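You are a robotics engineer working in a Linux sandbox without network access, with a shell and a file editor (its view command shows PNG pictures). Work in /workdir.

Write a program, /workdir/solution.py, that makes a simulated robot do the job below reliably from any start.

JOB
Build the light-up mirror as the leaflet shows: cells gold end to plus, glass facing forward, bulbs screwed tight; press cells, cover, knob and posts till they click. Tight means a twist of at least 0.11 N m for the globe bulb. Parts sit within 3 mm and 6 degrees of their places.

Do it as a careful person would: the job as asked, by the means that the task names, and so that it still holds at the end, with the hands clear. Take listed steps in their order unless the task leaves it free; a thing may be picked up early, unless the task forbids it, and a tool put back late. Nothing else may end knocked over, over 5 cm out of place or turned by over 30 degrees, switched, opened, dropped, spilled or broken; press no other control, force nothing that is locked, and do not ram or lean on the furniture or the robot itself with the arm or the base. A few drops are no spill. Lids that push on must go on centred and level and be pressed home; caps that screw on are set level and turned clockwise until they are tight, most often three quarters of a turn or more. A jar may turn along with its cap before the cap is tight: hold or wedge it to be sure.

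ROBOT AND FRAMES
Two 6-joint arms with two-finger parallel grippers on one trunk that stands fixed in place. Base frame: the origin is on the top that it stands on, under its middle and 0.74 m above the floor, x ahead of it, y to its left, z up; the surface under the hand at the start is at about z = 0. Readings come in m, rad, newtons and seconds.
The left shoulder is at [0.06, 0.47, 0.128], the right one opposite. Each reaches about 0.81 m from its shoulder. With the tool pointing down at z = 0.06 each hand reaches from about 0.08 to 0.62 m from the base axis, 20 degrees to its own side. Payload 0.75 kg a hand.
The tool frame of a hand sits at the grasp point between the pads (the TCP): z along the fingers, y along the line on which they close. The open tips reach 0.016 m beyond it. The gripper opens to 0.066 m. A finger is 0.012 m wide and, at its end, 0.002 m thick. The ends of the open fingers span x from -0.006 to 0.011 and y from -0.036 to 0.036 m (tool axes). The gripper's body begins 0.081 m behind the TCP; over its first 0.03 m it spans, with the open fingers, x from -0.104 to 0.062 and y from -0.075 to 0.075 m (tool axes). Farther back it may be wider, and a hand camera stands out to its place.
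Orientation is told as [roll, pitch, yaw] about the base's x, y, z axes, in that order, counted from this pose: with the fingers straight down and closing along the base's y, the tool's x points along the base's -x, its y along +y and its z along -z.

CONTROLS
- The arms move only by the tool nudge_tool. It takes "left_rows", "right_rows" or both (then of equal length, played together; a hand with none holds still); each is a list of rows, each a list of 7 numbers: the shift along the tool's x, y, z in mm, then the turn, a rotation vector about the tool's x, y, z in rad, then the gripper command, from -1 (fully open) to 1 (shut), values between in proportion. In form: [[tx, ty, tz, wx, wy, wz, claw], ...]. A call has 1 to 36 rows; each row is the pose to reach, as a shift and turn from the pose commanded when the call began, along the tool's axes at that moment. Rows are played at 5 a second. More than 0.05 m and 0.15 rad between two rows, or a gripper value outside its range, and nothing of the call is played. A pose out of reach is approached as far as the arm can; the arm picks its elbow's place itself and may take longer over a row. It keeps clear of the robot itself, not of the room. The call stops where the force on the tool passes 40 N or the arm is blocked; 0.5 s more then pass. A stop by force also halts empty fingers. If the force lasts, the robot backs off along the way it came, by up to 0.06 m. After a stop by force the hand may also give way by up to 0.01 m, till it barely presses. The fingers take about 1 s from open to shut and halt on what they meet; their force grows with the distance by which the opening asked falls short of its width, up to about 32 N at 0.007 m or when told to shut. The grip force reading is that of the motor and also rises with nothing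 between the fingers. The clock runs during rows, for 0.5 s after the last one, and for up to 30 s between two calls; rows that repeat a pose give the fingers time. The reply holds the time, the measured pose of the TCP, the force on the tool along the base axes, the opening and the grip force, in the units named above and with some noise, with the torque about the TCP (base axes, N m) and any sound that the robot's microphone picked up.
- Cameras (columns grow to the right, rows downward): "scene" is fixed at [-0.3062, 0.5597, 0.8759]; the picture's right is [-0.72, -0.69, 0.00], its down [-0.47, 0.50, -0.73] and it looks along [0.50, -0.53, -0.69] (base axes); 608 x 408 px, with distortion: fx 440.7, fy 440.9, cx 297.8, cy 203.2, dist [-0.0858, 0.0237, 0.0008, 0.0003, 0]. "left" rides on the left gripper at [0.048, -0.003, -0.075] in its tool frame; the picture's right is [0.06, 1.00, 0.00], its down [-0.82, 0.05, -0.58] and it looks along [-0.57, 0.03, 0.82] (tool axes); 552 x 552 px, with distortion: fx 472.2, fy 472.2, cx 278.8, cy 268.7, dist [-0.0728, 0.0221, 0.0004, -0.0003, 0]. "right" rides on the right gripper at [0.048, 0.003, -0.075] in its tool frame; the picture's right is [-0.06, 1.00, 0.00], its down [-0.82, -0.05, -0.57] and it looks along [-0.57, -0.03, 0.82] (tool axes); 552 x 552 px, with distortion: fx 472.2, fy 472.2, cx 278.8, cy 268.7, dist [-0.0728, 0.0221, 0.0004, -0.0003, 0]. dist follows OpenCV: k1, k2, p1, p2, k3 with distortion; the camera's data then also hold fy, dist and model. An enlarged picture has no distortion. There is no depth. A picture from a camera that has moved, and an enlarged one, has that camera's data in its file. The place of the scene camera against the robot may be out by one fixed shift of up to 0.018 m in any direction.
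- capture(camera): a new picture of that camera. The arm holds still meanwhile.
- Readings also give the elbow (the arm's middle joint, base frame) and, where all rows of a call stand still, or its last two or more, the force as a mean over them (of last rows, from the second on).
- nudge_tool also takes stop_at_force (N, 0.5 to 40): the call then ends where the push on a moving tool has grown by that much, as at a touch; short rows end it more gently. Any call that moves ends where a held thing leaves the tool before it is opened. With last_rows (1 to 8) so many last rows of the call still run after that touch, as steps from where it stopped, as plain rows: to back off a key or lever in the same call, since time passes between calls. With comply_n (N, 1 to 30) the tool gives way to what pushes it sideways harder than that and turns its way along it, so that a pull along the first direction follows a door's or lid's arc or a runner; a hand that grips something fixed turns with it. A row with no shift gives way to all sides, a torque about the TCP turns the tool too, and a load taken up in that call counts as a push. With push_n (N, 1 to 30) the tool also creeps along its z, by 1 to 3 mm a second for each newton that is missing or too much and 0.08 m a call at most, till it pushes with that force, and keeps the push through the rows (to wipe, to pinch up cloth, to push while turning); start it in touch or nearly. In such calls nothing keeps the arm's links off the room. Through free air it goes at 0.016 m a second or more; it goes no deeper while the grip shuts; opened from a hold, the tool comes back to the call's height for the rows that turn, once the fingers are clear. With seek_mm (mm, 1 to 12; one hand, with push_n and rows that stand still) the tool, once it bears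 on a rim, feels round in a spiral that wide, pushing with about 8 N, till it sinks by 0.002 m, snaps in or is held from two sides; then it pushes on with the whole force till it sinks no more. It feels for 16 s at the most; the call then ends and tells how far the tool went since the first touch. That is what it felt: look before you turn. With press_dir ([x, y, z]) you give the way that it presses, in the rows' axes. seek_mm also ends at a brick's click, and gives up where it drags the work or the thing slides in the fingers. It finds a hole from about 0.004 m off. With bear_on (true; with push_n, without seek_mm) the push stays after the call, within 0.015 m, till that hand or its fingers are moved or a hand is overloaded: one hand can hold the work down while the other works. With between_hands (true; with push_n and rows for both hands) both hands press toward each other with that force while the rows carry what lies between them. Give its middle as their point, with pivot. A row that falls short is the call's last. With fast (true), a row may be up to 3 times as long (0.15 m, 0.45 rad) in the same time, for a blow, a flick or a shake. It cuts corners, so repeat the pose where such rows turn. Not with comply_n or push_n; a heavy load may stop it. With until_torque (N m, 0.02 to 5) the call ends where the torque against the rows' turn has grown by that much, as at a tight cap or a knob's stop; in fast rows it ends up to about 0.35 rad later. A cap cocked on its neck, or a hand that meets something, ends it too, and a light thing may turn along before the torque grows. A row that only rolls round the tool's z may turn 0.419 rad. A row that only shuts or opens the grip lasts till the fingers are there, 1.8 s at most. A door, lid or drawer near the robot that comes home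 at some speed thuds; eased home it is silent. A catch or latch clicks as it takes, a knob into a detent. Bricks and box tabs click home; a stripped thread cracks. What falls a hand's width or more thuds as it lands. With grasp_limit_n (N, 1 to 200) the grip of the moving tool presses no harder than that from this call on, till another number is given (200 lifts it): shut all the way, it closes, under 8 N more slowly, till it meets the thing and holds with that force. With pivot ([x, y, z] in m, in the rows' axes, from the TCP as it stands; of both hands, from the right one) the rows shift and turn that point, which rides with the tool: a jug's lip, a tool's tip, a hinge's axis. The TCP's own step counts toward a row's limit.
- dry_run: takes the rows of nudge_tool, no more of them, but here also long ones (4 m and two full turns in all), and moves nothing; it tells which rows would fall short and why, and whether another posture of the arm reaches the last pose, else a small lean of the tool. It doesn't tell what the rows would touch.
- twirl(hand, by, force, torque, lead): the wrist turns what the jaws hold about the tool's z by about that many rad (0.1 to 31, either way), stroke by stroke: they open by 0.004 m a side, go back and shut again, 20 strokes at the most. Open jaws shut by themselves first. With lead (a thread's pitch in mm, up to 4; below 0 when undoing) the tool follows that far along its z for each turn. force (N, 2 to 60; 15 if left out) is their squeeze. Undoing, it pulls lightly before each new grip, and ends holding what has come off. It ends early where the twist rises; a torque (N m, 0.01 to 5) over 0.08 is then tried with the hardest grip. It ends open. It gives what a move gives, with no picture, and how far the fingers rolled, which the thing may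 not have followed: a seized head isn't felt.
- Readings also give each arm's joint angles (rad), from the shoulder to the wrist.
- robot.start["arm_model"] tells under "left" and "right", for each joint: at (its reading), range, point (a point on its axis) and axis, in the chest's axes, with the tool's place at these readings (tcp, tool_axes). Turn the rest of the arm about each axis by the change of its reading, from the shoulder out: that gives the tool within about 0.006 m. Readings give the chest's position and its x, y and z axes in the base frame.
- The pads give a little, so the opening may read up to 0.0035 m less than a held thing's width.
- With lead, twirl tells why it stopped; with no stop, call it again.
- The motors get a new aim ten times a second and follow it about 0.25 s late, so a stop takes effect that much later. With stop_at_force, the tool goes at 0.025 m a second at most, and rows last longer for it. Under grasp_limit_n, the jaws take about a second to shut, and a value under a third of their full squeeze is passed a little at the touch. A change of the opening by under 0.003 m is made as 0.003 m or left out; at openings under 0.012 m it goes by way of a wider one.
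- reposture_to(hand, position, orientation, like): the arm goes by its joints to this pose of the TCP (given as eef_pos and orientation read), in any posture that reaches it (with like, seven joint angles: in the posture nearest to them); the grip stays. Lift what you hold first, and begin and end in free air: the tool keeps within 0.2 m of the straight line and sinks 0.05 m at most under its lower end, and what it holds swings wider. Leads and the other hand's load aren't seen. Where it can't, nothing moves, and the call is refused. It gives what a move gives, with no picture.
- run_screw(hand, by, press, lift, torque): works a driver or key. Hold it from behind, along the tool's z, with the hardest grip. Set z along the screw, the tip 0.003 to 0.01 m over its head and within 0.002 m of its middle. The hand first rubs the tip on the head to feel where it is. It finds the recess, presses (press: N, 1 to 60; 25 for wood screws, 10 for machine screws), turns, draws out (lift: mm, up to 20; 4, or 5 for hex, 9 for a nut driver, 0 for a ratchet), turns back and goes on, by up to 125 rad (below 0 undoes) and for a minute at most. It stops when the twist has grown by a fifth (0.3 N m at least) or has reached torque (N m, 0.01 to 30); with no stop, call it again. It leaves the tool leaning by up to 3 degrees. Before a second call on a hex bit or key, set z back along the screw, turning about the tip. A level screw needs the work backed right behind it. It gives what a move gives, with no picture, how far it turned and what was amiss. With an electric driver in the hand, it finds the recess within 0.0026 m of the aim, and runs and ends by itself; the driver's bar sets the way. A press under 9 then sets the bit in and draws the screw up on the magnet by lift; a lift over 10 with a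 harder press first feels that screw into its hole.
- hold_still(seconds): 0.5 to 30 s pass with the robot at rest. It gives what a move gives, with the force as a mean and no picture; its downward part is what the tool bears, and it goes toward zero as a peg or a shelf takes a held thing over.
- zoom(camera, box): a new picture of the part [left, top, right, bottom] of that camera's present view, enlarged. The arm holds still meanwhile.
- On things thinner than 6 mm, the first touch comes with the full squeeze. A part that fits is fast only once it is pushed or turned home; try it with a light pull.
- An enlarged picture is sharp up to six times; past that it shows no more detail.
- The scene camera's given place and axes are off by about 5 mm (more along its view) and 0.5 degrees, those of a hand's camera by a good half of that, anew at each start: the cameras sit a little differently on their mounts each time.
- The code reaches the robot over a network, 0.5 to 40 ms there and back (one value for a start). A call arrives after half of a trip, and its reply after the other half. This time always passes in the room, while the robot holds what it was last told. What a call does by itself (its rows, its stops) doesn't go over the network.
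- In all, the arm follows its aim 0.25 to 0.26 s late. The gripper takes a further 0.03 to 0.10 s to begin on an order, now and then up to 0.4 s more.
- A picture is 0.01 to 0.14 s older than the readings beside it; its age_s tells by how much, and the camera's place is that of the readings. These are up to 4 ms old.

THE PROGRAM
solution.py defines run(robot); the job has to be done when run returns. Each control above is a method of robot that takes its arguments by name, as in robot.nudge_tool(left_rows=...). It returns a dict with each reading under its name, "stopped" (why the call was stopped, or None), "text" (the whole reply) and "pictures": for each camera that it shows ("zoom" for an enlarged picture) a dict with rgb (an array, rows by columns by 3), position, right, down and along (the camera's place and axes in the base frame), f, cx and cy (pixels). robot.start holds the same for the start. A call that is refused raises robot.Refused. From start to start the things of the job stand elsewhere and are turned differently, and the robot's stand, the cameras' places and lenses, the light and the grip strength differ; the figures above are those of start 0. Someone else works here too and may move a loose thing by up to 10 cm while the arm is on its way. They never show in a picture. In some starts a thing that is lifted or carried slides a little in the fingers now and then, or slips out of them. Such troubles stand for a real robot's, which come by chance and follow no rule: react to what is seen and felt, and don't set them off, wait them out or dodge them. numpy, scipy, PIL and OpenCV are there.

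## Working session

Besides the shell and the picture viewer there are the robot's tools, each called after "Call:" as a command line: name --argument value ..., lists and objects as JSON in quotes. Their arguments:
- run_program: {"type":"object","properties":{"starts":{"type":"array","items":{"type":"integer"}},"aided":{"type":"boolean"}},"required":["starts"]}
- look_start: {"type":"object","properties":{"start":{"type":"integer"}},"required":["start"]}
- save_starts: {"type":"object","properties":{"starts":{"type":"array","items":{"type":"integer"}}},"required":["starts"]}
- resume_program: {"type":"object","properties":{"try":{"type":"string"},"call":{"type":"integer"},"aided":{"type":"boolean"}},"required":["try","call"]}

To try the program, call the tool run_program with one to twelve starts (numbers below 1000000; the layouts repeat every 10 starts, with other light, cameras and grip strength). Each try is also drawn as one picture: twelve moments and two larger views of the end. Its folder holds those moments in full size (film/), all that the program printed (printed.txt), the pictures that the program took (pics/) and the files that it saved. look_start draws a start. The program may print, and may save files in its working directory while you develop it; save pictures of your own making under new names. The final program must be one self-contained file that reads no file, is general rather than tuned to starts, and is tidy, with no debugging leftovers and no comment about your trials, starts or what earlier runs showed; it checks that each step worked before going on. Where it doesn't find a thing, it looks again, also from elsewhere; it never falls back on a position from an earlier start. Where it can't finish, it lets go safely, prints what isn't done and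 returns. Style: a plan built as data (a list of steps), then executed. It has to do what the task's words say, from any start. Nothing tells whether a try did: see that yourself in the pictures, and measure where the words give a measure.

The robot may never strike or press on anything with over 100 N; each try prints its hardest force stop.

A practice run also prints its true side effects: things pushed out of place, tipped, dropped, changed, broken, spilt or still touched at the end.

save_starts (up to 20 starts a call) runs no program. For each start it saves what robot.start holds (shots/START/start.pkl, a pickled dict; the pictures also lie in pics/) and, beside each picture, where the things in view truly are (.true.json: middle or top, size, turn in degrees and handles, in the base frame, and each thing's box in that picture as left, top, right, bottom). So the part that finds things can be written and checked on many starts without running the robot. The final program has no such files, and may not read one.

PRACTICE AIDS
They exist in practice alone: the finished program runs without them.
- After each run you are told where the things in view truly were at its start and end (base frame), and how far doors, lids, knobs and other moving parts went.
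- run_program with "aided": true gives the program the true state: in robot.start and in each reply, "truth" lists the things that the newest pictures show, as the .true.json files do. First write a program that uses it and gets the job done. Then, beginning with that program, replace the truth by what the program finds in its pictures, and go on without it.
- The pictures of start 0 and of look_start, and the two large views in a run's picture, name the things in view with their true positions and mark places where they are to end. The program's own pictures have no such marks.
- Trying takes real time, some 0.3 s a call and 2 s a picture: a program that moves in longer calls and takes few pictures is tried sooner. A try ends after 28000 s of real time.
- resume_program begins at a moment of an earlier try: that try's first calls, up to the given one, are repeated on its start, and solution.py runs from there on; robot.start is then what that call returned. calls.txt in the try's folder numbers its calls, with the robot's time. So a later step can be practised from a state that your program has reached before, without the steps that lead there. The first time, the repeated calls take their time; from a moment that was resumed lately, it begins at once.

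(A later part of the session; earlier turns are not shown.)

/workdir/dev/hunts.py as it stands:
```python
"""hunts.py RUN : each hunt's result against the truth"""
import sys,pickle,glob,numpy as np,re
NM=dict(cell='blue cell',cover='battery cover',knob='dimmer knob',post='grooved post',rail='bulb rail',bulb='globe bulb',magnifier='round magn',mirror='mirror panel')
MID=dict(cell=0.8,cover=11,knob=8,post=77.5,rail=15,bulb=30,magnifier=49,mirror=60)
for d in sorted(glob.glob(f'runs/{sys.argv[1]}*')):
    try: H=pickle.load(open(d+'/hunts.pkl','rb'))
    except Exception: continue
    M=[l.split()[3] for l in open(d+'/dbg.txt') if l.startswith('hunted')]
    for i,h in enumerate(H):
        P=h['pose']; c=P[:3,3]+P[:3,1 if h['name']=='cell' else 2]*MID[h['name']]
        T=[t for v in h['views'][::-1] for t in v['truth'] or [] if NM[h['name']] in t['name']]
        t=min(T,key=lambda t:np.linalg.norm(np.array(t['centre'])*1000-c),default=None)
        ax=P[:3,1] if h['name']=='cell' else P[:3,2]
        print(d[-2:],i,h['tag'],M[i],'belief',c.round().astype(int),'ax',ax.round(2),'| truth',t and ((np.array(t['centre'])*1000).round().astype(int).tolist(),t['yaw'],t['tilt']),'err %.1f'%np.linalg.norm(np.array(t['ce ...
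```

Call:
run_program --starts '[40,41,42,43,44,45,46,47,48,49]' --aided true

```text
start 40: the program ran to its end; ended at 1435 s after 599 calls; force stops 0; side effects: none; picture: runs/030_start40/film.png
truly, at the start (base frame, m): mirror panel middle [0.176, 0.325, 0.066], turned -6.0 degrees; bulb rail middle [0.163, 0.202, 0.04], turned -6.0 degrees; round magnifier middle [0.17, 0.264, 0.055], turned -6.0 degrees; blue cell middle [0.153, -0.197, 0.031], turned -90.0 degrees; blue cell middle [0.153, -0.283, 0.031], turned -90.0 degrees; battery cover middle [0.079, -0.205, 0.033], turned -90.0 degrees; dimmer knob middle [0.079, -0.295, 0.031], turned -90.0 degrees; grooved post middle [0.085, 0.272, 0.084], turned -96.0 degrees; grooved post middle [0.254, 0.255, 0.084], turned -96.0 degrees; globe bulb middle [0.212, -0.2, 0.035], turned -90.0 degrees; globe bulb middle [0.212, -0.28, 0.035], turned -90.0 degrees; globe bulb middle [0.272, -0.2, 0.035], turned -90.0 degrees; globe bulb middle [0.272, -0.28, 0.035], turned -90.0 degrees; bulb holder middle [0.167, -0.24, 0.014], turned -90.0 degrees; frame holder middle [0.17, 0.264, 0.012], turned -96.0 degrees
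truly, at the end (base frame, m): mirror panel middle [0.176, 0.325, 0.066], turned -6.0 degrees; bulb rail middle [0.163, 0.202, 0.04], turned -6.0 degrees; round magnifier middle [0.17, 0.264, 0.055], turned -6.0 degrees; battery cover middle [0.151, 0.062, 0.035], turned 90.0 degrees; dimmer knob middle [0.146, -0.03, 0.039], turned -177.0 degrees; grooved post middle [0.085, 0.272, 0.084], turned -96.0 degrees; grooved post middle [0.221, -0.1, 0.084], turned -90.0 degrees; globe bulb middle [0.212, -0.2, 0.035], turned -90.0 degrees; globe bulb middle [0.212, -0.28, 0.035], turned -90.0 degrees; globe bulb middle [0.272, -0.2, 0.035], turned -90.0 degrees; globe bulb middle [0.272, -0.28, 0.035], turned -90.0 degrees; frame holder middle [0.17, 0.264, 0.012], turned -96.0 degrees; bulb holder middle [0.167, -0.24, 0.014], turned -90.0 degrees; mirror leaflet middle [0.435, 0.017, 0.133], turned -93.0 degrees
shifts {3: 1, 4: 2}
DROP 0 cell [160.  20.  70.]
cell: the right arm was stopped
DROP 1 cell [124. -18.  77.]
cell: the right arm was stopped
DROP 2 cover [ 123. -100.  109.]
cover: the right arm was stopped
SHIFT 3 bulb tray [ 44. -31.   0.]
knob: it is not as it was
DROP 3 knob [126. -93.  85.]
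knob: the right arm was stopped
knob: it is not as it was
SHIFT 4 frame tray [-26.   8.   0.]
post: it is not where it was
not done: press post, set mirror, set rail, set bulb, screw bulb, set bulb, screw bulb, set bulb, screw bulb, set bulb, screw bulb, set magnifier
real 3251 pics 156

start 41: the program ran to its end; ended at 1609 s after 745 calls; force stops 1, the hardest at 40 N; side effects: none; picture: runs/030_start41/film.png
truly, at the start (base frame, m): mirror panel middle [0.161, 0.341, 0.066], turned 13.0 degrees; bulb rail middle [0.189, 0.22, 0.04], turned 13.0 degrees; round magnifier middle [0.175, 0.28, 0.055], turned 13.0 degrees; blue cell middle [0.158, -0.219, 0.031], turned -92.0 degrees; blue cell middle [0.154, -0.305, 0.031], turned -92.0 degrees; battery cover middle [0.083, -0.223, 0.033], turned -92.0 degrees; dimmer knob middle [0.079, -0.313, 0.031], turned -92.0 degrees; grooved post middle [0.092, 0.261, 0.084], turned -77.0 degrees; grooved post middle [0.258, 0.299, 0.084], turned -77.0 degrees; globe bulb middle [0.216, -0.224, 0.035], turned -92.0 degrees; globe bulb middle [0.213, -0.304, 0.035], turned -92.0 degrees; globe bulb middle [0.276, -0.227, 0.035], turned -92.0 degrees; globe bulb middle [0.273, -0.307, 0.035], turned -92.0 degrees; bulb holder middle [0.169, -0.262, 0.014], turned -92.0 degrees; frame holder middle [0.175, 0.28, 0.012], turned -77.0 degrees; mirror leaflet middle [0.445, 0.005, 0.133], turned -90.0 degrees
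truly, at the end (base frame, m): mirror panel middle [0.161, 0.341, 0.066], turned 13.0 degrees; bulb rail middle [0.189, 0.22, 0.04], turned 13.0 degrees; round magnifier middle [0.175, 0.28, 0.055], turned 13.0 degrees; battery cover middle [0.147, 0.061, 0.035], turned -89.0 degrees; dimmer knob middle [0.144, -0.032, 0.039], turned -12.0 degrees; grooved post middle [0.092, 0.261, 0.084], turned -77.0 degrees; grooved post middle [0.22, -0.1, 0.084], turned -89.0 degrees; globe bulb middle [0.22, -0.224, 0.035], turned -92.0 degrees; globe bulb middle [0.215, -0.303, 0.035], turned -93.0 degrees; globe bulb middle [0.279, -0.227, 0.035], turned -93.0 degrees; globe bulb middle [0.275, -0.306, 0.035], turned -93.0 degrees; frame holder middle [0.175, 0.28, 0.012], turned -77.0 degrees; bulb holder middle [0.173, -0.261, 0.014], turned -93.0 degrees
shifts {1: 1, 0: 0, 4: 2}
SHIFT 0 plinth [67.  7.  0.]
DROP 0 cell [246.  61.  54.]
cell: the right arm was stopped
SHIFT 1 bulb tray [-52.  -2.   0.]
cell: it is not as it was
DROP 1 cell [ 139. -145.   76.]
cell: the right arm was stopped
cell: it would not go in
cell: the right arm was stopped
DROP 2 cover [ 110. -103.   81.]
cover: the right arm was stopped
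DROP 3 knob [132. -91.  88.]
knob: the right arm was stopped
SHIFT 4 frame tray [15. 18.  0.]
not done: press post, set mirror, set rail, set bulb, screw bulb, set bulb, screw bulb, set bulb, screw bulb, set bulb, screw bulb, set magnifier
real 3185 pics 169

start 42: the program ran to its end; ended at 2461 s after 882 calls; force stops 0; side effects: none; picture: runs/030_start42/film.png
truly, at the start (base frame, m): mirror panel middle [0.184, 0.314, 0.066], turned -6.0 degrees; bulb rail middle [0.171, 0.19, 0.04], turned -6.0 degrees; round magnifier middle [0.177, 0.252, 0.055], turned -6.0 degrees; blue cell middle [0.166, -0.229, 0.031], turned -90.0 degrees; blue cell middle [0.165, -0.315, 0.031], turned -90.0 degrees; battery cover middle [0.091, -0.237, 0.033], turned -90.0 degrees; dimmer knob middle [0.091, -0.327, 0.031], turned -90.0 degrees; grooved post middle [0.093, 0.261, 0.084], turned -96.0 degrees; grooved post middle [0.262, 0.243, 0.084], turned -96.0 degrees; globe bulb middle [0.224, -0.232, 0.035], turned -90.0 degrees; globe bulb middle [0.224, -0.312, 0.035], turned -90.0 degrees; globe bulb middle [0.284, -0.233, 0.035], turned -90.0 degrees; globe bulb middle [0.284, -0.313, 0.035], turned -90.0 degrees; bulb holder middle [0.179, -0.272, 0.014], turned -90.0 degrees; frame holder middle [0.177, 0.252, 0.012], turned -96.0 degrees
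truly, at the end (base frame, m): mirror panel middle [0.184, 0.314, 0.066], turned -6.0 degrees; bulb rail middle [0.171, 0.191, 0.04], turned -6.0 degrees; round magnifier middle [0.177, 0.252, 0.055], turned -6.0 degrees; battery cover middle [0.151, 0.061, 0.035], turned 90.0 degrees; dimmer knob middle [0.146, -0.031, 0.039], turned 102.0 degrees; grooved post middle [0.093, 0.261, 0.084], turned -96.0 degrees; grooved post middle [0.221, -0.101, 0.084], turned -90.0 degrees; globe bulb middle [0.23, -0.227, 0.035], turned -79.0 degrees; globe bulb middle [0.229, -0.307, 0.035], turned -90.0 degrees; globe bulb middle [0.289, -0.227, 0.035], turned -90.0 degrees; globe bulb middle [0.289, -0.307, 0.035], turned -90.0 degrees; bulb holder middle [0.184, -0.267, 0.014], turned -90.0 degrees; frame holder middle [0.177, 0.252, 0.012], turned -96.0 degrees
shifts {2: 1, 0: 0, 4: 2}
SHIFT 0 plinth [15. -8.  0.]
DROP 0 cell [ 169. -101.   77.]
cell: the right arm was stopped
DROP 1 cell [ 133. -141.   79.]
cell: the right arm was stopped
cell: the right arm cannot reach
cell: it did not click
SHIFT 2 bulb tray [92. 10.  0.]
cover: it is not as it was
DROP 2 cover [143.  53.  69.]
cover: the right arm was stopped
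DROP 3 knob [140. -41.  74.]
knob: the right arm was stopped
SHIFT 4 frame tray [48. 20.  0.]
post: it is not as it was
not done: press post, set mirror, set rail, set bulb, screw bulb, set bulb, screw bulb, set bulb, screw bulb, set bulb, screw bulb, set magnifier
real 4139 pics 227

start 43: the program ran to its end; ended at 1195 s after 540 calls; force stops 0; side effects: none; picture: runs/030_start43/film.png
truly, at the start (base frame, m): mirror panel middle [0.147, 0.311, 0.066], turned 2.0 degrees; bulb rail middle [0.15, 0.187, 0.04], turned 2.0 degrees; round magnifier middle [0.149, 0.249, 0.055], turned 2.0 degrees; blue cell middle [0.163, -0.211, 0.031], turned -96.0 degrees; blue cell middle [0.154, -0.297, 0.031], turned -96.0 degrees; battery cover middle [0.088, -0.212, 0.033], turned -96.0 degrees; dimmer knob middle [0.079, -0.301, 0.031], turned -96.0 degrees; grooved post middle [0.064, 0.246, 0.084], turned -88.0 degrees; grooved post middle [0.234, 0.251, 0.084], turned -88.0 degrees; globe bulb middle [0.221, -0.22, 0.035], turned -96.0 degrees; globe bulb middle [0.212, -0.3, 0.035], turned -96.0 degrees; globe bulb middle [0.28, -0.226, 0.035], turned -96.0 degrees; globe bulb middle [0.272, -0.306, 0.035], turned -96.0 degrees; bulb holder middle [0.172, -0.255, 0.014], turned -96.0 degrees; frame holder middle [0.149, 0.249, 0.012], turned -88.0 degrees
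truly, at the end (base frame, m): mirror panel middle [0.146, 0.311, 0.066], turned 2.0 degrees; bulb rail middle [0.15, 0.188, 0.04], turned 2.0 degrees; round magnifier middle [0.148, 0.249, 0.055], turned 2.0 degrees; battery cover middle [0.151, 0.062, 0.035], turned -90.0 degrees; dimmer knob middle [0.146, -0.03, 0.039], turned -134.0 degrees; grooved post middle [0.063, 0.247, 0.084], turned -88.0 degrees; grooved post middle [0.221, -0.1, 0.084], turned -90.0 degrees; globe bulb middle [0.221, -0.22, 0.035], turned -96.0 degrees; globe bulb middle [0.213, -0.3, 0.035], turned -96.0 degrees; globe bulb middle [0.28, -0.226, 0.035], turned -96.0 degrees; globe bulb middle [0.272, -0.306, 0.035], turned -96.0 degrees; bulb holder middle [0.172, -0.255, 0.014], turned -96.0 degrees; frame holder middle [0.148, 0.249, 0.012], turned -88.0 degrees
shifts {1: 1, 0: 0, 4: 2}
SHIFT 0 plinth [48.  3.  0.]
DROP 0 cell [196.  60.  59.]
cell: the right arm was stopped
SHIFT 1 bulb tray [-70. -30.   0.]
cell: it is not as it was
DROP 1 cell [117. -65.  78.]
cell: the right arm was stopped
DROP 2 cover [148.  61.  64.]
cover: the right arm was stopped
DROP 3 knob [131. -68.  83.]
knob: the right arm was stopped
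SHIFT 4 frame tray [ 67. -33.   0.]
post: it is not as it was
not done: press post, set mirror, set rail, set bulb, screw bulb, set bulb, screw bulb, set bulb, screw bulb, set bulb, screw bulb, set magnifier
real 2593 pics 128

start 44: the program ran to its end; ended at 1567 s after 701 calls; force stops 0; side effects: none; picture: runs/030_start44/film.png
truly, at the start (base frame, m): mirror panel middle [0.146, 0.301, 0.066], turned -4.0 degrees; bulb rail middle [0.137, 0.177, 0.04], turned -4.0 degrees; round magnifier middle [0.141, 0.239, 0.055], turned -4.0 degrees; blue cell middle [0.169, -0.218, 0.031], turned -95.0 degrees; blue cell middle [0.162, -0.303, 0.031], turned -95.0 degrees; battery cover middle [0.094, -0.219, 0.033], turned -95.0 degrees; dimmer knob middle [0.087, -0.309, 0.031], turned -95.0 degrees; grooved post middle [0.057, 0.245, 0.084], turned -94.0 degrees; grooved post middle [0.226, 0.233, 0.084], turned -94.0 degrees; globe bulb middle [0.227, -0.225, 0.035], turned -95.0 degrees; globe bulb middle [0.22, -0.305, 0.035], turned -95.0 degrees; globe bulb middle [0.287, -0.23, 0.035], turned -95.0 degrees; globe bulb middle [0.28, -0.31, 0.035], turned -95.0 degrees; bulb holder middle [0.179, -0.262, 0.014], turned -95.0 degrees; frame holder middle [0.141, 0.239, 0.012], turned -94.0 degrees
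truly, at the end (base frame, m): mirror panel middle [0.146, 0.301, 0.066], turned -4.0 degrees; bulb rail middle [0.137, 0.177, 0.04], turned -4.0 degrees; round magnifier middle [0.141, 0.239, 0.055], turned -4.0 degrees; battery cover middle [0.151, 0.062, 0.035], turned 90.0 degrees; dimmer knob middle [0.146, -0.03, 0.039], turned 134.0 degrees; grooved post middle [0.057, 0.245, 0.084], turned -94.0 degrees; grooved post middle [0.221, -0.1, 0.084], turned -90.0 degrees; globe bulb middle [0.227, -0.225, 0.035], turned -95.0 degrees; globe bulb middle [0.22, -0.305, 0.035], turned -95.0 degrees; globe bulb middle [0.287, -0.23, 0.035], turned -95.0 degrees; globe bulb middle [0.28, -0.31, 0.035], turned -95.0 degrees; bulb holder middle [0.179, -0.262, 0.014], turned -95.0 degrees; frame holder middle [0.141, 0.239, 0.012], turned -94.0 degrees
shifts {1: 1, 0: 0, 4: 2}
SHIFT 0 plinth [ 34. -17.   0.]
DROP 0 cell [189.  -6.  74.]
cell: the right arm was stopped
SHIFT 1 bulb tray [ 29. -35.   0.]
cell: it is not as it was
DROP 1 cell [131.   9.  73.]
cell: the right arm was stopped
DROP 2 cover [135. -21.  83.]
cover: the right arm was stopped
DROP 3 knob [ 102. -245.   79.]
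knob: the right arm was stopped
knob: the right arm was stopped
SHIFT 4 frame tray [19. -7.  0.]
post: it is not as it was
not done: press post, set mirror, set rail, set bulb, screw bulb, set bulb, screw bulb, set bulb, screw bulb, set bulb, screw bulb, set magnifier
real 3170 pics 190

start 45: the program ran to its end; ended at 6852 s after 1791 calls; force stops 1, the hardest at 48 N; side effects: none; picture: runs/030_start45/film.png
truly, at the start (base frame, m): mirror panel middle [0.155, 0.338, 0.066], turned 16.0 degrees; bulb rail middle [0.189, 0.219, 0.04], turned 16.0 degrees; round magnifier middle [0.172, 0.278, 0.055], turned 16.0 degrees; blue cell middle [0.16, -0.224, 0.031], turned -86.0 degrees; blue cell middle [0.167, -0.31, 0.031], turned -86.0 degrees; battery cover middle [0.086, -0.238, 0.033], turned -86.0 degrees; dimmer knob middle [0.093, -0.327, 0.031], turned -86.0 degrees; grooved post middle [0.09, 0.255, 0.084], turned -74.0 degrees; grooved post middle [0.254, 0.302, 0.084], turned -74.0 degrees; globe bulb middle [0.219, -0.222, 0.035], turned -86.0 degrees; globe bulb middle [0.225, -0.302, 0.035], turned -86.0 degrees; globe bulb middle [0.278, -0.218, 0.035], turned -86.0 degrees; globe bulb middle [0.285, -0.298, 0.035], turned -86.0 degrees; bulb holder middle [0.177, -0.266, 0.014], turned -86.0 degrees; frame holder middle [0.172, 0.278, 0.012], turned -74.0 degrees
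truly, at the end (base frame, m): mirror panel middle [0.155, 0.338, 0.066], turned 16.0 degrees; bulb rail middle [0.189, 0.219, 0.04], turned 16.0 degrees; round magnifier middle [0.172, 0.278, 0.055], turned 16.0 degrees; blue cell middle [0.169, 0.061, 0.015], turned -91.0 degrees; blue cell middle [0.137, 0.061, 0.015], turned -90.0 degrees; battery cover middle [0.077, -0.027, 0.026], turned -91.0 degrees; dimmer knob middle [0.078, -0.304, 0.035], turned 86.0 degrees; grooved post middle [0.09, 0.255, 0.084], turned -74.0 degrees; grooved post middle [0.221, -0.102, 0.084], turned -90.0 degrees; globe bulb middle [0.219, -0.222, 0.035], turned -86.0 degrees; globe bulb middle [0.225, -0.302, 0.035], turned -86.0 degrees; globe bulb middle [0.278, -0.218, 0.035], turned -86.0 degrees; globe bulb middle [0.284, -0.298, 0.035], turned -86.0 degrees; bulb holder middle [0.177, -0.266, 0.014], turned -86.0 degrees; frame holder middle [0.172, 0.278, 0.012], turned -74.0 degrees; mirror leaflet middle [0.439, -0.005, 0.133], turned -90.0 degrees
shifts {1: 1, 0: 0, 4: 2}
SHIFT 0 plinth [-59.  -9.   0.]
DROP 0 cell [144. -51.  78.]
cell: the right arm was stopped
SHIFT 1 bulb tray [54.  4.  0.]
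cell: it is not as it was
DROP 1 cell [ 188. -102.  129.]
cell: the right arm was stopped
DROP 2 cover [128.  14.  80.]
cover: the right arm was stopped
cover: no grasp is within reach
cover: the fingers did not get round it
cover: the left arm was stopped
cover: the left arm was stopped
cover: the left arm was stopped
cover: the left arm was stopped
LOST the cover cannot be fitted
DROP 3 knob [133. -98.  93.]
knob: the right arm was stopped
knob: the right arm was stopped
knob: the right arm was stopped
knob: the right arm was stopped
knob: the right arm was stopped
LOST the knob cannot be fitted
SHIFT 4 frame tray [  2. -17.   0.]
not done: press cover, press knob, press post, set mirror, set rail, set bulb, screw bulb, set bulb, screw bulb, set bulb, screw bulb, set bulb, screw bulb, set magnifier
real 10265 pics 535

start 46: the program ran to its end; ended at 1202 s after 546 calls; force stops 0; side effects: none; picture: runs/030_start46/film.png
truly, at the start (base frame, m): mirror panel middle [0.147, 0.334, 0.066], turned 20.0 degrees; bulb rail middle [0.189, 0.217, 0.04], turned 20.0 degrees; round magnifier middle [0.168, 0.275, 0.055], turned 20.0 degrees; blue cell middle [0.168, -0.198, 0.031], turned -94.0 degrees; blue cell middle [0.162, -0.284, 0.031], turned -94.0 degrees; battery cover middle [0.093, -0.201, 0.033], turned -94.0 degrees; dimmer knob middle [0.087, -0.29, 0.031], turned -94.0 degrees; grooved post middle [0.088, 0.247, 0.084], turned -70.0 degrees; grooved post middle [0.248, 0.304, 0.084], turned -70.0 degrees; globe bulb middle [0.226, -0.205, 0.035], turned -94.0 degrees; globe bulb middle [0.221, -0.285, 0.035], turned -94.0 degrees; globe bulb middle [0.286, -0.209, 0.035], turned -94.0 degrees; globe bulb middle [0.28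, -0.289, 0.035], turned -94.0 degrees; frame holder middle [0.168, 0.275, 0.012], turned -70.0 degrees; bulb holder middle [0.179, -0.242, 0.014], turned -94.0 degrees; mirror leaflet middle [0.446, 0.006, 0.133], turned -90.0 degrees
truly, at the end (base frame, m): mirror panel middle [0.147, 0.334, 0.066], turned 20.0 degrees; bulb rail middle [0.189, 0.218, 0.04], turned 20.0 degrees; round magnifier middle [0.168, 0.276, 0.055], turned 20.0 degrees; battery cover middle [0.151, 0.06, 0.035], turned -90.0 degrees; dimmer knob middle [0.146, -0.032, 0.039], turned -167.0 degrees; grooved post middle [0.088, 0.247, 0.084], turned -70.0 degrees; grooved post middle [0.221, -0.102, 0.084], turned -90.0 degrees; globe bulb middle [0.226, -0.206, 0.035], turned -94.0 degrees; globe bulb middle [0.221, -0.285, 0.035], turned -94.0 degrees; globe bulb middle [0.286, -0.21, 0.035], turned -94.0 degrees; globe bulb middle [0.281, -0.29, 0.035], turned -94.0 degrees; frame holder middle [0.168, 0.276, 0.012], turned -70.0 degrees; bulb holder middle [0.179, -0.242, 0.014], turned -94.0 degrees
shifts {2: 1, 3: 0, 4: 2}
DROP 0 cell [185. -66.  75.]
cell: the right arm was stopped
DROP 1 cell [117. -66.  76.]
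cell: the right arm was stopped
SHIFT 2 bulb tray [ -4. -13.   0.]
DROP 2 cover [152.  59.  68.]
cover: the right arm was stopped
SHIFT 3 plinth [ 57. -29.   0.]
DROP 3 knob [ 115. -208.   77.]
knob: the right arm was stopped
SHIFT 4 frame tray [26.  8.  0.]
post: it is not as it was
not done: press post, set mirror, set rail, set bulb, screw bulb, set bulb, screw bulb, set bulb, screw bulb, set bulb, screw bulb, set magnifier
real 2741 pics 133

start 47: the program ran to its end; ended at 1306 s after 546 calls; force stops 0; side effects: none; picture: runs/030_start47/film.png
truly, at the start (base frame, m): mirror panel middle [0.17, 0.326, 0.066], turned 4.0 degrees; bulb rail middle [0.18, 0.202, 0.04], turned 4.0 degrees; round magnifier middle [0.175, 0.264, 0.055], turned 4.0 degrees; blue cell middle [0.165, -0.209, 0.031], turned -96.0 degrees; blue cell middle [0.156, -0.295, 0.031], turned -96.0 degrees; battery cover middle [0.09, -0.21, 0.033], turned -96.0 degrees; dimmer knob middle [0.081, -0.299, 0.031], turned -96.0 degrees; grooved post middle [0.09, 0.257, 0.084], turned -86.0 degrees; grooved post middle [0.26, 0.27, 0.084], turned -86.0 degrees; globe bulb middle [0.223, -0.218, 0.035], turned -96.0 degrees; globe bulb middle [0.215, -0.298, 0.035], turned -96.0 degrees; globe bulb middle [0.283, -0.225, 0.035], turned -96.0 degrees; globe bulb middle [0.274, -0.304, 0.035], turned -96.0 degrees; bulb holder middle [0.174, -0.254, 0.014], turned -96.0 degrees; frame holder middle [0.175, 0.264, 0.012], turned -86.0 degrees; mirror leaflet middle [0.443, 0.014, 0.133], turned -88.0 degrees
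truly, at the end (base frame, m): mirror panel middle [0.17, 0.326, 0.066], turned 4.0 degrees; bulb rail middle [0.179, 0.202, 0.04], turned 4.0 degrees; round magnifier middle [0.175, 0.264, 0.055], turned 4.0 degrees; blue cell middle [0.167, 0.062, 0.015], turned -90.0 degrees; blue cell middle [0.135, 0.062, 0.015], turned -91.0 degrees; battery cover middle [0.077, -0.023, 0.026], turned -90.0 degrees; dimmer knob middle [0.146, -0.03, 0.039], turned 104.0 degrees; grooved post middle [0.09, 0.258, 0.084], turned -86.0 degrees; grooved post middle [0.221, -0.1, 0.084], turned -90.0 degrees; globe bulb middle [0.223, -0.219, 0.035], turned -96.0 degrees; globe bulb middle [0.215, -0.298, 0.035], turned -96.0 degrees; globe bulb middle [0.282, -0.225, 0.035], turned -96.0 degrees; globe bulb middle [0.274, -0.304, 0.035], turned -96.0 degrees; frame holder middle [0.175, 0.264, 0.012], turned -86.0 degrees; bulb holder middle [0.174, -0.254, 0.014], turned -96.0 degrees; mirror leaflet middle [0.443, 0.014, 0.133], turned -88.0 degrees
shifts {2: 1, 3: 0, 4: 2}
DROP 0 cell [176.  15.  71.]
cell: the right arm was stopped
DROP 1 cell [132.  42.  69.]
cell: the right arm was stopped
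SHIFT 2 bulb tray [  1. -43.   0.]
cover: it is not as it was
DROP 2 cover [143.  10. 103.]
cover: the right arm was stopped
cover: no grasp is within reach
cover: no grasp is within reach
cover: no grasp is within reach
cover: no grasp is within reach
cover: no grasp is within reach
LOST the cover cannot be fitted
SHIFT 3 plinth [ -9. -14.   0.]
DROP 3 knob [  96. -233.   90.]
knob: the right arm was stopped
knob: it is not as it was
SHIFT 4 frame tray [55. 38.  0.]
post: it is not as it was
not done: press cover, press post, set mirror, set rail, set bulb, screw bulb, set bulb, screw bulb, set bulb, screw bulb, set bulb, screw bulb, set magnifier
real 3087 pics 144

start 48: the program ran to its end; ended at 1223 s after 556 calls; force stops 0; side effects: none; picture: runs/030_start48/film.png
truly, at the start (base frame, m): mirror panel middle [0.183, 0.333, 0.066], turned -2.0 degrees; bulb rail middle [0.178, 0.209, 0.04], turned -2.0 degrees; round magnifier middle [0.18, 0.271, 0.055], turned -2.0 degrees; blue cell middle [0.163, -0.231, 0.031], turned -89.0 degrees; blue cell middle [0.165, -0.317, 0.031], turned -89.0 degrees; battery cover middle [0.089, -0.24, 0.033], turned -89.0 degrees; dimmer knob middle [0.091, -0.33, 0.031], turned -89.0 degrees; grooved post middle [0.095, 0.274, 0.084], turned -92.0 degrees; grooved post middle [0.265, 0.268, 0.084], turned -92.0 degrees; globe bulb middle [0.222, -0.232, 0.035], turned -89.0 degrees; globe bulb middle [0.224, -0.312, 0.035], turned -89.0 degrees; globe bulb middle [0.282, -0.231, 0.035], turned -89.0 degrees; globe bulb middle [0.284, -0.311, 0.035], turned -89.0 degrees; frame holder middle [0.18, 0.271, 0.012], turned -92.0 degrees; bulb holder middle [0.178, -0.273, 0.014], turned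 -89.0 degrees
truly, at the end (base frame, m): mirror panel middle [0.182, 0.333, 0.066], turned -2.0 degrees; bulb rail middle [0.178, 0.209, 0.04], turned -2.0 degrees; round magnifier middle [0.18, 0.271, 0.055], turned -2.0 degrees; battery cover middle [0.151, 0.061, 0.035], turned -90.0 degrees; dimmer knob middle [0.147, -0.031, 0.039], turned -158.0 degrees; grooved post middle [0.095, 0.274, 0.084], turned -92.0 degrees; grooved post middle [0.222, -0.101, 0.084], turned -90.0 degrees; globe bulb middle [0.222, -0.232, 0.035], turned -89.0 degrees; globe bulb middle [0.224, -0.312, 0.035], turned -89.0 degrees; globe bulb middle [0.282, -0.231, 0.035], turned -89.0 degrees; globe bulb middle [0.284, -0.311, 0.035], turned -89.0 degrees; bulb holder middle [0.178, -0.273, 0.014], turned -89.0 degrees; frame holder middle [0.18, 0.271, 0.012], turned -92.0 degrees
shifts {3: 1, 1: 0, 4: 2}
DROP 0 cell [138. -97.  76.]
cell: the right arm was stopped
SHIFT 1 plinth [ 22. -42.   0.]
DROP 1 cell [197. -75. 106.]
cell: the right arm was stopped
DROP 2 cover [141.  -1.  82.]
cover: the right arm was stopped
SHIFT 3 bulb tray [-35.   1.   0.]
knob: the right arm was stopped
DROP 3 knob [149. -55.  77.]
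knob: the right arm was stopped
SHIFT 4 frame tray [30. 11.  0.]
post: it is not as it was
not done: press post, set mirror, set rail, set bulb, screw bulb, set bulb, screw bulb, set bulb, screw bulb, set bulb, screw bulb, set magnifier
real 2787 pics 139

start 49: the program ran to its end; ended at 1396 s after 600 calls; force stops 0; side effects: none; picture: runs/030_start49/film.png
truly, at the start (base frame, m): mirror panel middle [0.158, 0.306, 0.066], turned -7.0 degrees; bulb rail middle [0.143, 0.183, 0.04], turned -7.0 degrees; round magnifier middle [0.151, 0.244, 0.055], turned -7.0 degrees; blue cell middle [0.168, -0.224, 0.031], turned -90.0 degrees; blue cell middle [0.168, -0.31, 0.031], turned -90.0 degrees; battery cover middle [0.094, -0.231, 0.033], turned -90.0 degrees; dimmer knob middle [0.093, -0.321, 0.031], turned -90.0 degrees; grooved post middle [0.066, 0.254, 0.084], turned -97.0 degrees; grooved post middle [0.235, 0.234, 0.084], turned -97.0 degrees; globe bulb middle [0.227, -0.227, 0.035], turned -90.0 degrees; globe bulb middle [0.226, -0.307, 0.035], turned -90.0 degrees; globe bulb middle [0.287, -0.228, 0.035], turned -90.0 degrees; globe bulb middle [0.286, -0.308, 0.035], turned -90.0 degrees; bulb holder middle [0.181, -0.267, 0.014], turned -90.0 degrees; frame holder middle [0.151, 0.244, 0.012], turned -97.0 degrees; mirror leaflet middle [0.434, 0.005, 0.133], turned -90.0 degrees
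truly, at the end (base frame, m): mirror panel middle [0.158, 0.306, 0.066], turned -7.0 degrees; bulb rail middle [0.143, 0.183, 0.04], turned -7.0 degrees; round magnifier middle [0.151, 0.244, 0.055], turned -7.0 degrees; battery cover middle [0.151, 0.061, 0.035], turned 90.0 degrees; dimmer knob middle [0.146, -0.031, 0.039], turned 138.0 degrees; grooved post middle [0.066, 0.254, 0.084], turned -97.0 degrees; grooved post middle [0.221, -0.1, 0.084], turned -90.0 degrees; globe bulb middle [0.227, -0.227, 0.035], turned -90.0 degrees; globe bulb middle [0.226, -0.307, 0.035], turned -90.0 degrees; globe bulb middle [0.287, -0.228, 0.035], turned -90.0 degrees; globe bulb middle [0.286, -0.308, 0.035], turned -90.0 degrees; bulb holder middle [0.182, -0.267, 0.014], turned -90.0 degrees; frame holder middle [0.151, 0.244, 0.012], turned -97.0 degrees
shifts {3: 0, 4: 2}
DROP 0 cell [164.  56.  63.]
cell: the right arm was stopped
DROP 1 cell [115. -64.  78.]
cell: the right arm was stopped
DROP 2 cover [125. -13.  92.]
cover: the right arm was stopped
SHIFT 3 plinth [-22.   3.   0.]
DROP 3 knob [121. -31.  75.]
knob: the right arm was stopped
SHIFT 4 frame tray [48. 15.  0.]
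post: it is not as it was
not done: press post, set mirror, set rail, set bulb, screw bulb, set bulb, screw bulb, set bulb, screw bulb, set bulb, screw bulb, set magnifier
real 3053 pics 145
```

```bash
cd /workdir; grep -h "  ! " runs/030_start4*/dbg.txt | grep -v "let fall\|heard" | cut -c1-230; python dev/hunts.py 030_start45; python dev/hunts.py 030_start42;  python dev/hunts.py 030_start47
```

```text
   ! 426 nudge_tool {'stopped': 'stopped in row 3 (right hand): the force on the tool passed its limit at 40 N (the readings are from after the stop); the commanded pose is now the measured one'}
   ! 523 nudge_tool {'right hand out of reach, approached as far as the arm can': "row 5 (row 5: the arm would meet the robot's body; short by 0.006 m and 0.0 rad)"}
   ! 538 nudge_tool {'stopped': 'stopped in row 1 (right hand): the force on the tool passed its limit at 48 N (the readings are from after the stop); the commanded pose is now the measured one'}
   ! 779 nudge_tool {'left hand out of reach, approached as far as the arm can': "row 12 (row 12: the arm would meet the robot's body; short by 0.005 m and 0.0 rad)"}
   ! 1014 nudge_tool {'left hand out of reach, approached as far as the arm can': "row 26 (row 26: the arm would meet the robot's body; short by 0.011 m and 0.0 rad)"}
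   ! 1254 nudge_tool {'left hand out of reach, approached as far as the arm can': "row 26 (row 26: the arm would meet the robot's body; short by 0.007 m and 0.0 rad)"}
   ! 1498 nudge_tool {'left hand out of reach, approached as far as the arm can': "row 10 (row 10: the arm would meet the robot's body; short by 0.005 m and 0.0 rad)"}
   ! 1654 nudge_tool {'right hand out of reach, approached as far as the arm can': "row 7 (row 7: the arm would meet the robot's body; short by 0.007 m and 0.0 rad)"}
   ! 1674 nudge_tool {'right hand out of reach, approached as far as the arm can': "row 5 (row 5: the arm would meet the robot's body; short by 0.006 m and 0.0 rad)"}
   ! 1695 nudge_tool {'right hand out of reach, approached as far as the arm can': "row 7 (row 7: the arm would meet the robot's body; short by 0.006 m and 0.0 rad)"}
   ! 1722 nudge_tool {'right hand out of reach, approached as far as the arm can': "row 5 (row 5: the arm would meet the robot's body; short by 0.004 m and 0.0 rad)"}
   ! 365 nudge_tool {'right hand out of reach, approached as far as the arm can': "row 22 (row 22: the arm would meet the robot's body; short by 0.009 m and 0.0 rad)"}
45 0 0cell 0.81 belief [ 158 -109   39] ax [-0.05  1.    0.02] | truth ([162, -109, 39], -87.0, 14) err 3.8
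45 1 1cell 0.8 belief [ 184 -118   38] ax [ 0.04 -1.    0.01] | truth ([189, -118, 39], 92.0, 146) err 4.7
45 2 2cover 0.73 belief [ 76 -26  34] ax [-0.52 -0.03  0.85] | truth ([77, -39, 26], -90.0, 30) err 15.8
45 3 2cover 0.51 belief [  42 -161   49] ax [0.18 0.24 0.95] | truth ([77, -39, 26], -90.0, 30) err 129.3
45 4 2cover 0.47 belief [  65 -145   24] ax [0.14 0.31 0.94] | truth ([77, -39, 26], -90.0, 30) err 106.7
45 5 2cover 0.51 belief [100  73  51] ax [-0.54  0.04  0.84] | truth ([77, -39, 26], -90.0, 30) err 116.5
45 6 2cover 0.43 belief [108  60  31] ax [-0.21 -0.04  0.98] | truth ([77, -39, 26], -90.0, 30) err 104.0
45 7 2cover 0.65 belief [-65 464  45] ax [0.   0.37 0.93] | truth ([77, -39, 26], -90.0, 30) err 523.3
45 8 2cover 0.51 belief [ 183 -407   13] ax [-0.05  0.    1.  ] | truth ([77, -39, 26], -90.0, 30) err 383.2
45 9 2cover 0.49 belief [365 245  12] ax [-0.03 -0.13  0.99] | truth ([77, -39, 26], -90.0, 30) err 405.1
45 10 2cover 0.47 belief [ 345 -244   10] ax [ 0.35 -0.05  0.94] | truth ([77, -39, 26], -90.0, 30) err 338.0
45 11 2cover 0.83 belief [ 75 -41  26] ax [-0.49 -0.03  0.87] | truth ([77, -39, 26], -90.0, 30) err 2.5
45 12 2cover 0.38 belief [117  58  36] ax [ 0.07 -0.22  0.97] | truth ([77, -27, 26], -90.0, 30) err 94.4
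45 13 2cover 0.45 belief [120  55  32] ax [-0.09 -0.06  0.99] | truth ([77, -27, 26], -90.0, 30) err 93.1
45 14 2cover 0.45 belief [120  83  48] ax [-0.11  0.1   0.99] | truth ([77, -27, 26], -90.0, 30) err 120.3
45 15 2cover 0.58 belief [92 41 62] ax [-0.74  0.01  0.67] | truth ([77, -27, 26], -90.0, 30) err 78.3
45 16 2cover 0.52 belief [81 27 29] ax [-0.44  0.22  0.87] | truth ([77, -27, 26], -90.0, 30) err 54.6
45 17 2cover 0.53 belief [  10 -329   36] ax [0.56 0.08 0.82] | truth ([77, -27, 26], -90.0, 30) err 309.2
45 18 2cover 0.55 belief [ 377 -248   25] ax [0.09 0.52 0.85] | truth ([77, -27, 26], -90.0, 30) err 372.9
45 19 2cover 0.6 belief [-62 480  32] ax [-0.37 -0.39  0.84] | truth ([77, -27, 26], -90.0, 30) err 526.0
45 20 2cover 0.5 belief [336 192  22] ax [ 0.34 -0.19  0.92] | truth ([77, -27, 26], -90.0, 30) err 339.1
45 21 2cover 0.63 belief [-54 467  44] ax [-0.34 -0.2   0.92] | truth ([77, -27, 26], -90.0, 30) err 511.6
45 22 2cover 0.64 belief [-59 476  39] ax [-0.26 -0.46  0.85] | truth ([77, -27, 26], -90.0, 30) err 521.1
45 23 2cover 0.56 belief [  59 -165   50] ax [0.23 0.08 0.97] | truth ([77, -27, 26], -90.0, 30) err 141.7
45 24 2cover 0.51 belief [336 198  19] ax [ 0.23 -0.29  0.93] | truth ([77, -27, 26], -90.0, 30) err 343.4
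45 25 2cover 0.51 belief [87 71 37] ax [-0.42  0.11  0.9 ] | truth ([77, -27, 26], -90.0, 30) err 98.6
45 26 2cover 0.45 belief [116  80  39] ax [-0.26  0.06  0.96] | truth ([77, -27, 26], -90.0, 30) err 115.0
45 27 2cover 0.45 belief [128  81  44] ax [-0.05  0.19  0.98] | truth ([77, -27, 26], -90.0, 30) err 121.0
45 28 2cover 0.51 belief [ 186 -408   13] ax [-0.07  0.09  0.99] | truth ([77, -27, 26], -90.0, 30) err 397.0
45 29 2cover 0.52 belief [ 356 -255   13] ax [0.17 0.11 0.98] | truth ([77, -27, 26], -90.0, 30) err 360.7
45 30 2cover 0.62 belief [-59 476  39] ax [-0.27 -0.48  0.83] | truth ([77, -27, 26], -90.0, 30) err 521.6
45 31 2cover 0.64 belief [-59 476  41] ax [-0.29 -0.4   0.87] | truth ([77, -27, 26], -90.0, 30) err 521.0
45 32 2cover 0.47 belief [  38 -174   62] ax [-0.26  0.05  0.96] | truth ([77, -27, 26], -90.0, 30) err 156.1
45 33 2cover 0.48 belief [372 245  13] ax [-0.02 -0.1   0.99] | truth ([77, -27, 26], -90.0, 30) err 401.6
45 34 2cover 0.47 belief [117  81  37] ax [-0.23  0.07  0.97] | truth ([77, -27, 26], -90.0, 30) err 115.6
45 35 2cover 0.53 belief [116 143  27] ax [ 0.19 -0.64  0.74] | truth ([77, -27, 26], -90.0, 30) err 174.3
45 36 2cover 0.47 belief [125  81  42] ax [0.14 0.04 0.99] | truth ([77, -27, 26], -90.0, 30) err 119.7
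45 37 2cover 0.51 belief [ 186 -406   10] ax [-0.04  0.06  1.  ] | truth ([77, -27, 26], -90.0, 30) err 395.0
45 38 2cover 0.51 belief [ 355 -259   15] ax [0.11 0.17 0.98] | truth ([77, -27, 26], -90.0, 30) err 362.5
45 39 2cover 0.62 belief [-61 459  38] ax [-0.25  0.48  0.84] | truth ([77, -27, 26], -90.0, 30) err 505.5
45 40 2cover 0.63 belief [-51 472  39] ax [-0.56 -0.04  0.83] | truth ([77, -27, 26], -90.0, 30) err 515.8
45 41 2cover 0.5 belief [ 118 -160   33] ax [0.01 0.58 0.82] | truth ([77, -27, 26], -90.0, 30) err 139.0
45 42 2cover 0.47 belief [372 243  11] ax [ 0.07 -0.18  0.98] | truth ([77, -27, 26], -90.0, 30) err 400.0
45 43 2cover 0.44 belief [82 36 45] ax [ 0.36 -0.66  0.67] | truth ([77, -27, 26], -90.0, 30) err 66.3
45 44 2cover 0.47 belief [82 36 48] ax [-0.69  0.02  0.73] | truth ([77, -27, 26], -90.0, 30) err 66.8
45 45 2cover 0.44 belief [  47 -163   37] ax [0.14 0.11 0.98] | truth ([77, -27, 26], -90.0, 30) err 139.9
45 46 2cover 0.51 belief [ 185 -406   13] ax [-0.07  0.09  0.99] | truth ([77, -27, 26], -90.0, 30) err 394.4
45 47 2cover 0.49 belief [ 348 -241   11] ax [0.29 0.04 0.96] | truth ([77, -27, 26], -90.0, 30) err 345.4
45 48 3knob 0.84 belief [ 120 -158    8] ax [-0.02 -0.09 -1.  ] | truth ([122, -156, 9], 110.0, 180) err 3.2
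45 49 3knob 0.84 belief [  61 -148    8] ax [ 0.03 -0.08 -1.  ] | truth ([63, -145, 9], 104.0, 180) err 3.3
42 0 0cell 0.82 belief [ 201 -134    9] ax [-1.    0.01 -0.03] | truth ([207, -135, 9], 0.0, 145) err 6.1
42 1 0cell 0.86 belief [  40 -131    9] ax [-1.   -0.01  0.02] | truth ([47, -132, 9], 0.0, 146) err 7.1
42 2 1cell 0.84 belief [ 200 -226   30] ax [ 0.25  0.97 -0.02] | truth ([205, -228, 31], -104.0, 23) err 5.3
42 3 1cell 0.84 belief [129  63  20] ax [0.02 1.   0.05] | truth ([134, 61, 20], -92.0, 112) err 5.3
42 4 2cover 0.91 belief [134  21  41] ax [-0.01 -0.02  1.  ] | truth ([139, 20, 41], -93.0, 0) err 4.8
42 5 3knob 0.7 belief [133 -99  39] ax [ 0.04 -0.03  1.  ] | truth ([138, -100, 39], -89.0, 0) err 4.9
42 6 3knob 0.72 belief [134 -99  39] ax [ 0.04 -0.    1.  ] | truth ([138, -100, 39], -89.0, 0) err 4.5
42 7 3knob 0.37 belief [ 238 -237   13] ax [-0.04  0.17  0.98] | truth ([138, -100, 39], -89.0, 0) err 171.2
42 8 3knob 0.44 belief [-122   36    8] ax [ 0.17 -0.18 -0.97] | truth ([138, -100, 39], -89.0, 0) err 295.1
42 9 3knob 0.18 belief [132 -34  29] ax [-0.09  0.13  0.99] | truth ([138, -100, 39], -89.0, 0) err 67.5
42 10 3knob 0.53 belief [ -88 -302   11] ax [-0.81  0.    0.58] | truth ([138, -100, 39], -89.0, 0) err 303.9
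42 11 3knob 0.41 belief [ 298 -320   17] ax [-0.21  0.12  0.97] | truth ([138, -100, 39], -89.0, 0) err 273.1
42 12 3knob 0.38 belief [229 327  12] ax [ 0.03 -1.    0.04] | truth ([138, -100, 39], -89.0, 0) err 437.9
42 13 3knob 0.34 belief [289 299  37] ax [ 0.38 -0.92  0.03] | truth ([138, -100, 39], -89.0, 0) err 426.4
47 0 0cell 0.81 belief [181 -34  38] ax [ 0.04  1.   -0.02] | truth ([182, -37, 39], -92.0, 12) err 2.8
47 1 1cell 0.83 belief [126   9  38] ax [ 0.    1.   -0.02] | truth ([126, 6, 39], -90.0, 11) err 2.7
47 2 2cover 0.91 belief [ 78 -21  25] ax [-0.52 -0.    0.85] | truth ([77, -23, 26], -90.0, 30) err 2.4
47 3 3knob 0.88 belief [  82 -298   32] ax [0.01 0.   1.  ] | truth ([81, -300, 31], -96.0, 0) err 2.3
47 4 3knob 0.89 belief [ 160 -290   31] ax [ 0.05 -0.02  1.  ] | truth ([160, -292, 31], -93.0, 0) err 2.1
```

```bash
cd /workdir; sed -n "/^== 2/,/^== 4/p" runs/030_start45/dbg.txt | grep -v '^  #\|steady\|down\|press \|^$\|^    \|Traceback\|held\|hover\|run_path\|^hunt' | sed 's/  */ /g; s/File "[^"]*", //' | cut -c1-170 | tr '\n' '|' | sed 's/| line [0-9]*, in/ </g' | tr '|' '\n' | head -70
```

```text
grasp right 0/0 0.43 30 [ 0. 2.5 26. 127.3 -127.3 0. ] [-25. 62. 24. 0. 0. 0.]
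fetch miss [0.04 0.16 0.17]
at grasp [-0.03 0.73 1.12]
 ! 271 nudge_tool {'stopped': 'let fall'}
DROP 2 cover [127.9 13.8 68.7 -0.4 0.1 1. ] < attempt < bring < insert < travel < play_ < play
PRINT cover: the right arm was stopped < attempt < bring < shove
PRINT cover: no grasp is within reach
grasp right 48/35 11.37 18 [ 0. -6.6 23.1 -107.3 -107.3 -33.8] [-25. 62. 24. 0. 0. 0.]
fetch miss [-0.03 0.44 -0.44]
at grasp [-0.4 6.11 14.24] < attempt < bring < fetch < close_in
PRINT cover: the fingers did not get round it
 ! 538 nudge_tool {'stopped': 'stopped in row 1 (right hand): the force on the tool passed its limit at 48 N (the readings are from after the stop); the commanded pose is
shove 0.92 left [-73.2 541.7 47. 173.9 -46.6 -0. ] [-68.2 504. 47. 173.9 -46.6 -0. ]
 ! 779 nudge_tool {'left hand out of reach, approached as far as the arm can': "row 12 (row 12: the arm would meet the robot's body; short by 0.005 m and 0.0 rad)"} < attempt < bring < shove < settle < play_ < play
PRINT cover: the left arm was stopped
grasp left 32/0 4.82 30 [ 0. -2.5 26. 127.3 127.3 0. ] [-25. 62. 24. 0. 0. 0.]
 ! 1014 nudge_tool {'left hand out of reach, approached as far as the arm can': "row 26 (row 26: the arm would meet the robot's body; short by 0.011 m and 0.0 rad)"} < attempt < bring < fetch < close_in < travel < play_ < play
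PRINT cover: the left arm was stopped
grasp left 30/0 5.95 30 [ 0. -2.5 26. 127.3 127.3 0. ] [-25. 62. 24. 0. 0. 0.]
 ! 1254 nudge_tool {'left hand out of reach, approached as far as the arm can': "row 26 (row 26: the arm would meet the robot's body; short by 0.007 m and 0.0 rad)"} < attempt < bring < fetch < close_in < travel < play_ < play
PRINT cover: the left arm was stopped
shove 0.98 left [-70.5 533.2 53.6 173.9 -46.6 -0. ] [-60.6 496.5 53.6 173.9 -46.6 -0. ]
 ! 1498 nudge_tool {'left hand out of reach, approached as far as the arm can': "row 10 (row 10: the arm would meet the robot's body; short by 0.005 m and 0.0 rad)"} < attempt < bring < shove < settle < play_ < play
PRINT cover: the left arm was stopped
PRINT LOST the cover cannot be fitted
grasp right 0/0 1.26 44 [ 1.2 2.2 19. 90. -155.9 0. ] [-30. -30. 30.5 0. 0. 0. ]
fetch miss [ 0.26 -0.15 0.14]
at grasp [0.05 0.42 0.27]
 ! 1520 nudge_tool {'stopped': 'let fall'}
DROP 3 knob [133. -97.9 84.8 -0.5 -0.3 1. ] < attempt < bring < insert < travel < play_ < play
PRINT knob: the right arm was stopped
shove 4.49 right [ 144.2 -161.3 21.9 127.3 -127.3 0. ] [ 78.5 -143.7 21.9 127.3 -127.3 0. ]
rearrange 6 bulb tray [ 83.8 -300.2 34.8 67.4 -72.2 -72.2]
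grasp right 48/52 12.19 44 [ -4.8 8.3 2. 23.5 40.7 -56.8] [-30. -30. 30.5 0. 0. 0. ]
fetch miss [-0.66 -0.37 -0.18]
at grasp [-0.84 -0.24 -0.14]
lowered [ 0.95 -0.64 1.66]
grasp right 65/25 6.97 44 [ 0. 6.9 16.9 113.4 -113.4 25.1] [-30. -30. 30.5 0. 0. 0. ]
fetch miss [-0.7 -0.25 -0.2 ]
 ! 1654 nudge_tool {'right hand out of reach, approached as far as the arm can': "row 7 (row 7: the arm would meet the robot's body; short by 0.007 m and 0.0 rad)"} < attempt < bring < fetch < close_in < rise < slide < play_ < play
PRINT knob: the right arm was stopped
grasp right 55/35 7.29 44 [ -0. 4.3 18.4 107.3 107.3 -33.8] [-30. -30. 30.5 0. 0. 0. ]
fetch miss [ 0.4 -0.45 -0.28]
 ! 1674 nudge_tool {'right hand out of reach, approached as far as the arm can': "row 5 (row 5: the arm would meet the robot's body; short by 0.006 m and 0.0 rad)"} < attempt < bring < fetch < close_in < rise < slide < play_ < play
PRINT knob: the right arm was stopped
grasp right 65/25 8.52 44 [ 0. 6.9 16.9 113.4 -113.4 25.1] [-30. -30. 30.5 0. 0. 0. ]
fetch miss [1.34 0.21 0.29]
fetch miss [-0.53 -0.2 -0.49]
 ! 1695 nudge_tool {'right hand out of reach, approached as far as the arm can': "row 7 (row 7: the arm would meet the robot's body; short by 0.006 m and 0.0 rad)"} < attempt < bring < fetch < close_in < rise < slide < play_ < play
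PRINT knob: the right arm was stopped
grasp right 55/35 8.8 44 [ -0. 4.3 18.4 107.3 107.3 -33.8] [-30. -30. 30.5 0. 0. 0. ]
fetch miss [-0.22 -0.08 -0.2 ]
 ! 1722 nudge_tool {'right hand out of reach, approached as far as the arm can': "row 5 (row 5: the arm would meet the robot's body; short by 0.004 m and 0.0 rad)"} < attempt < bring < fetch < close_in < rise < slide < play_ < play
PRINT knob: the right arm was stopped
PRINT LOST the knob cannot be fitted
SHIFT frame tray [ 2.42 -16.73 0. ]
```

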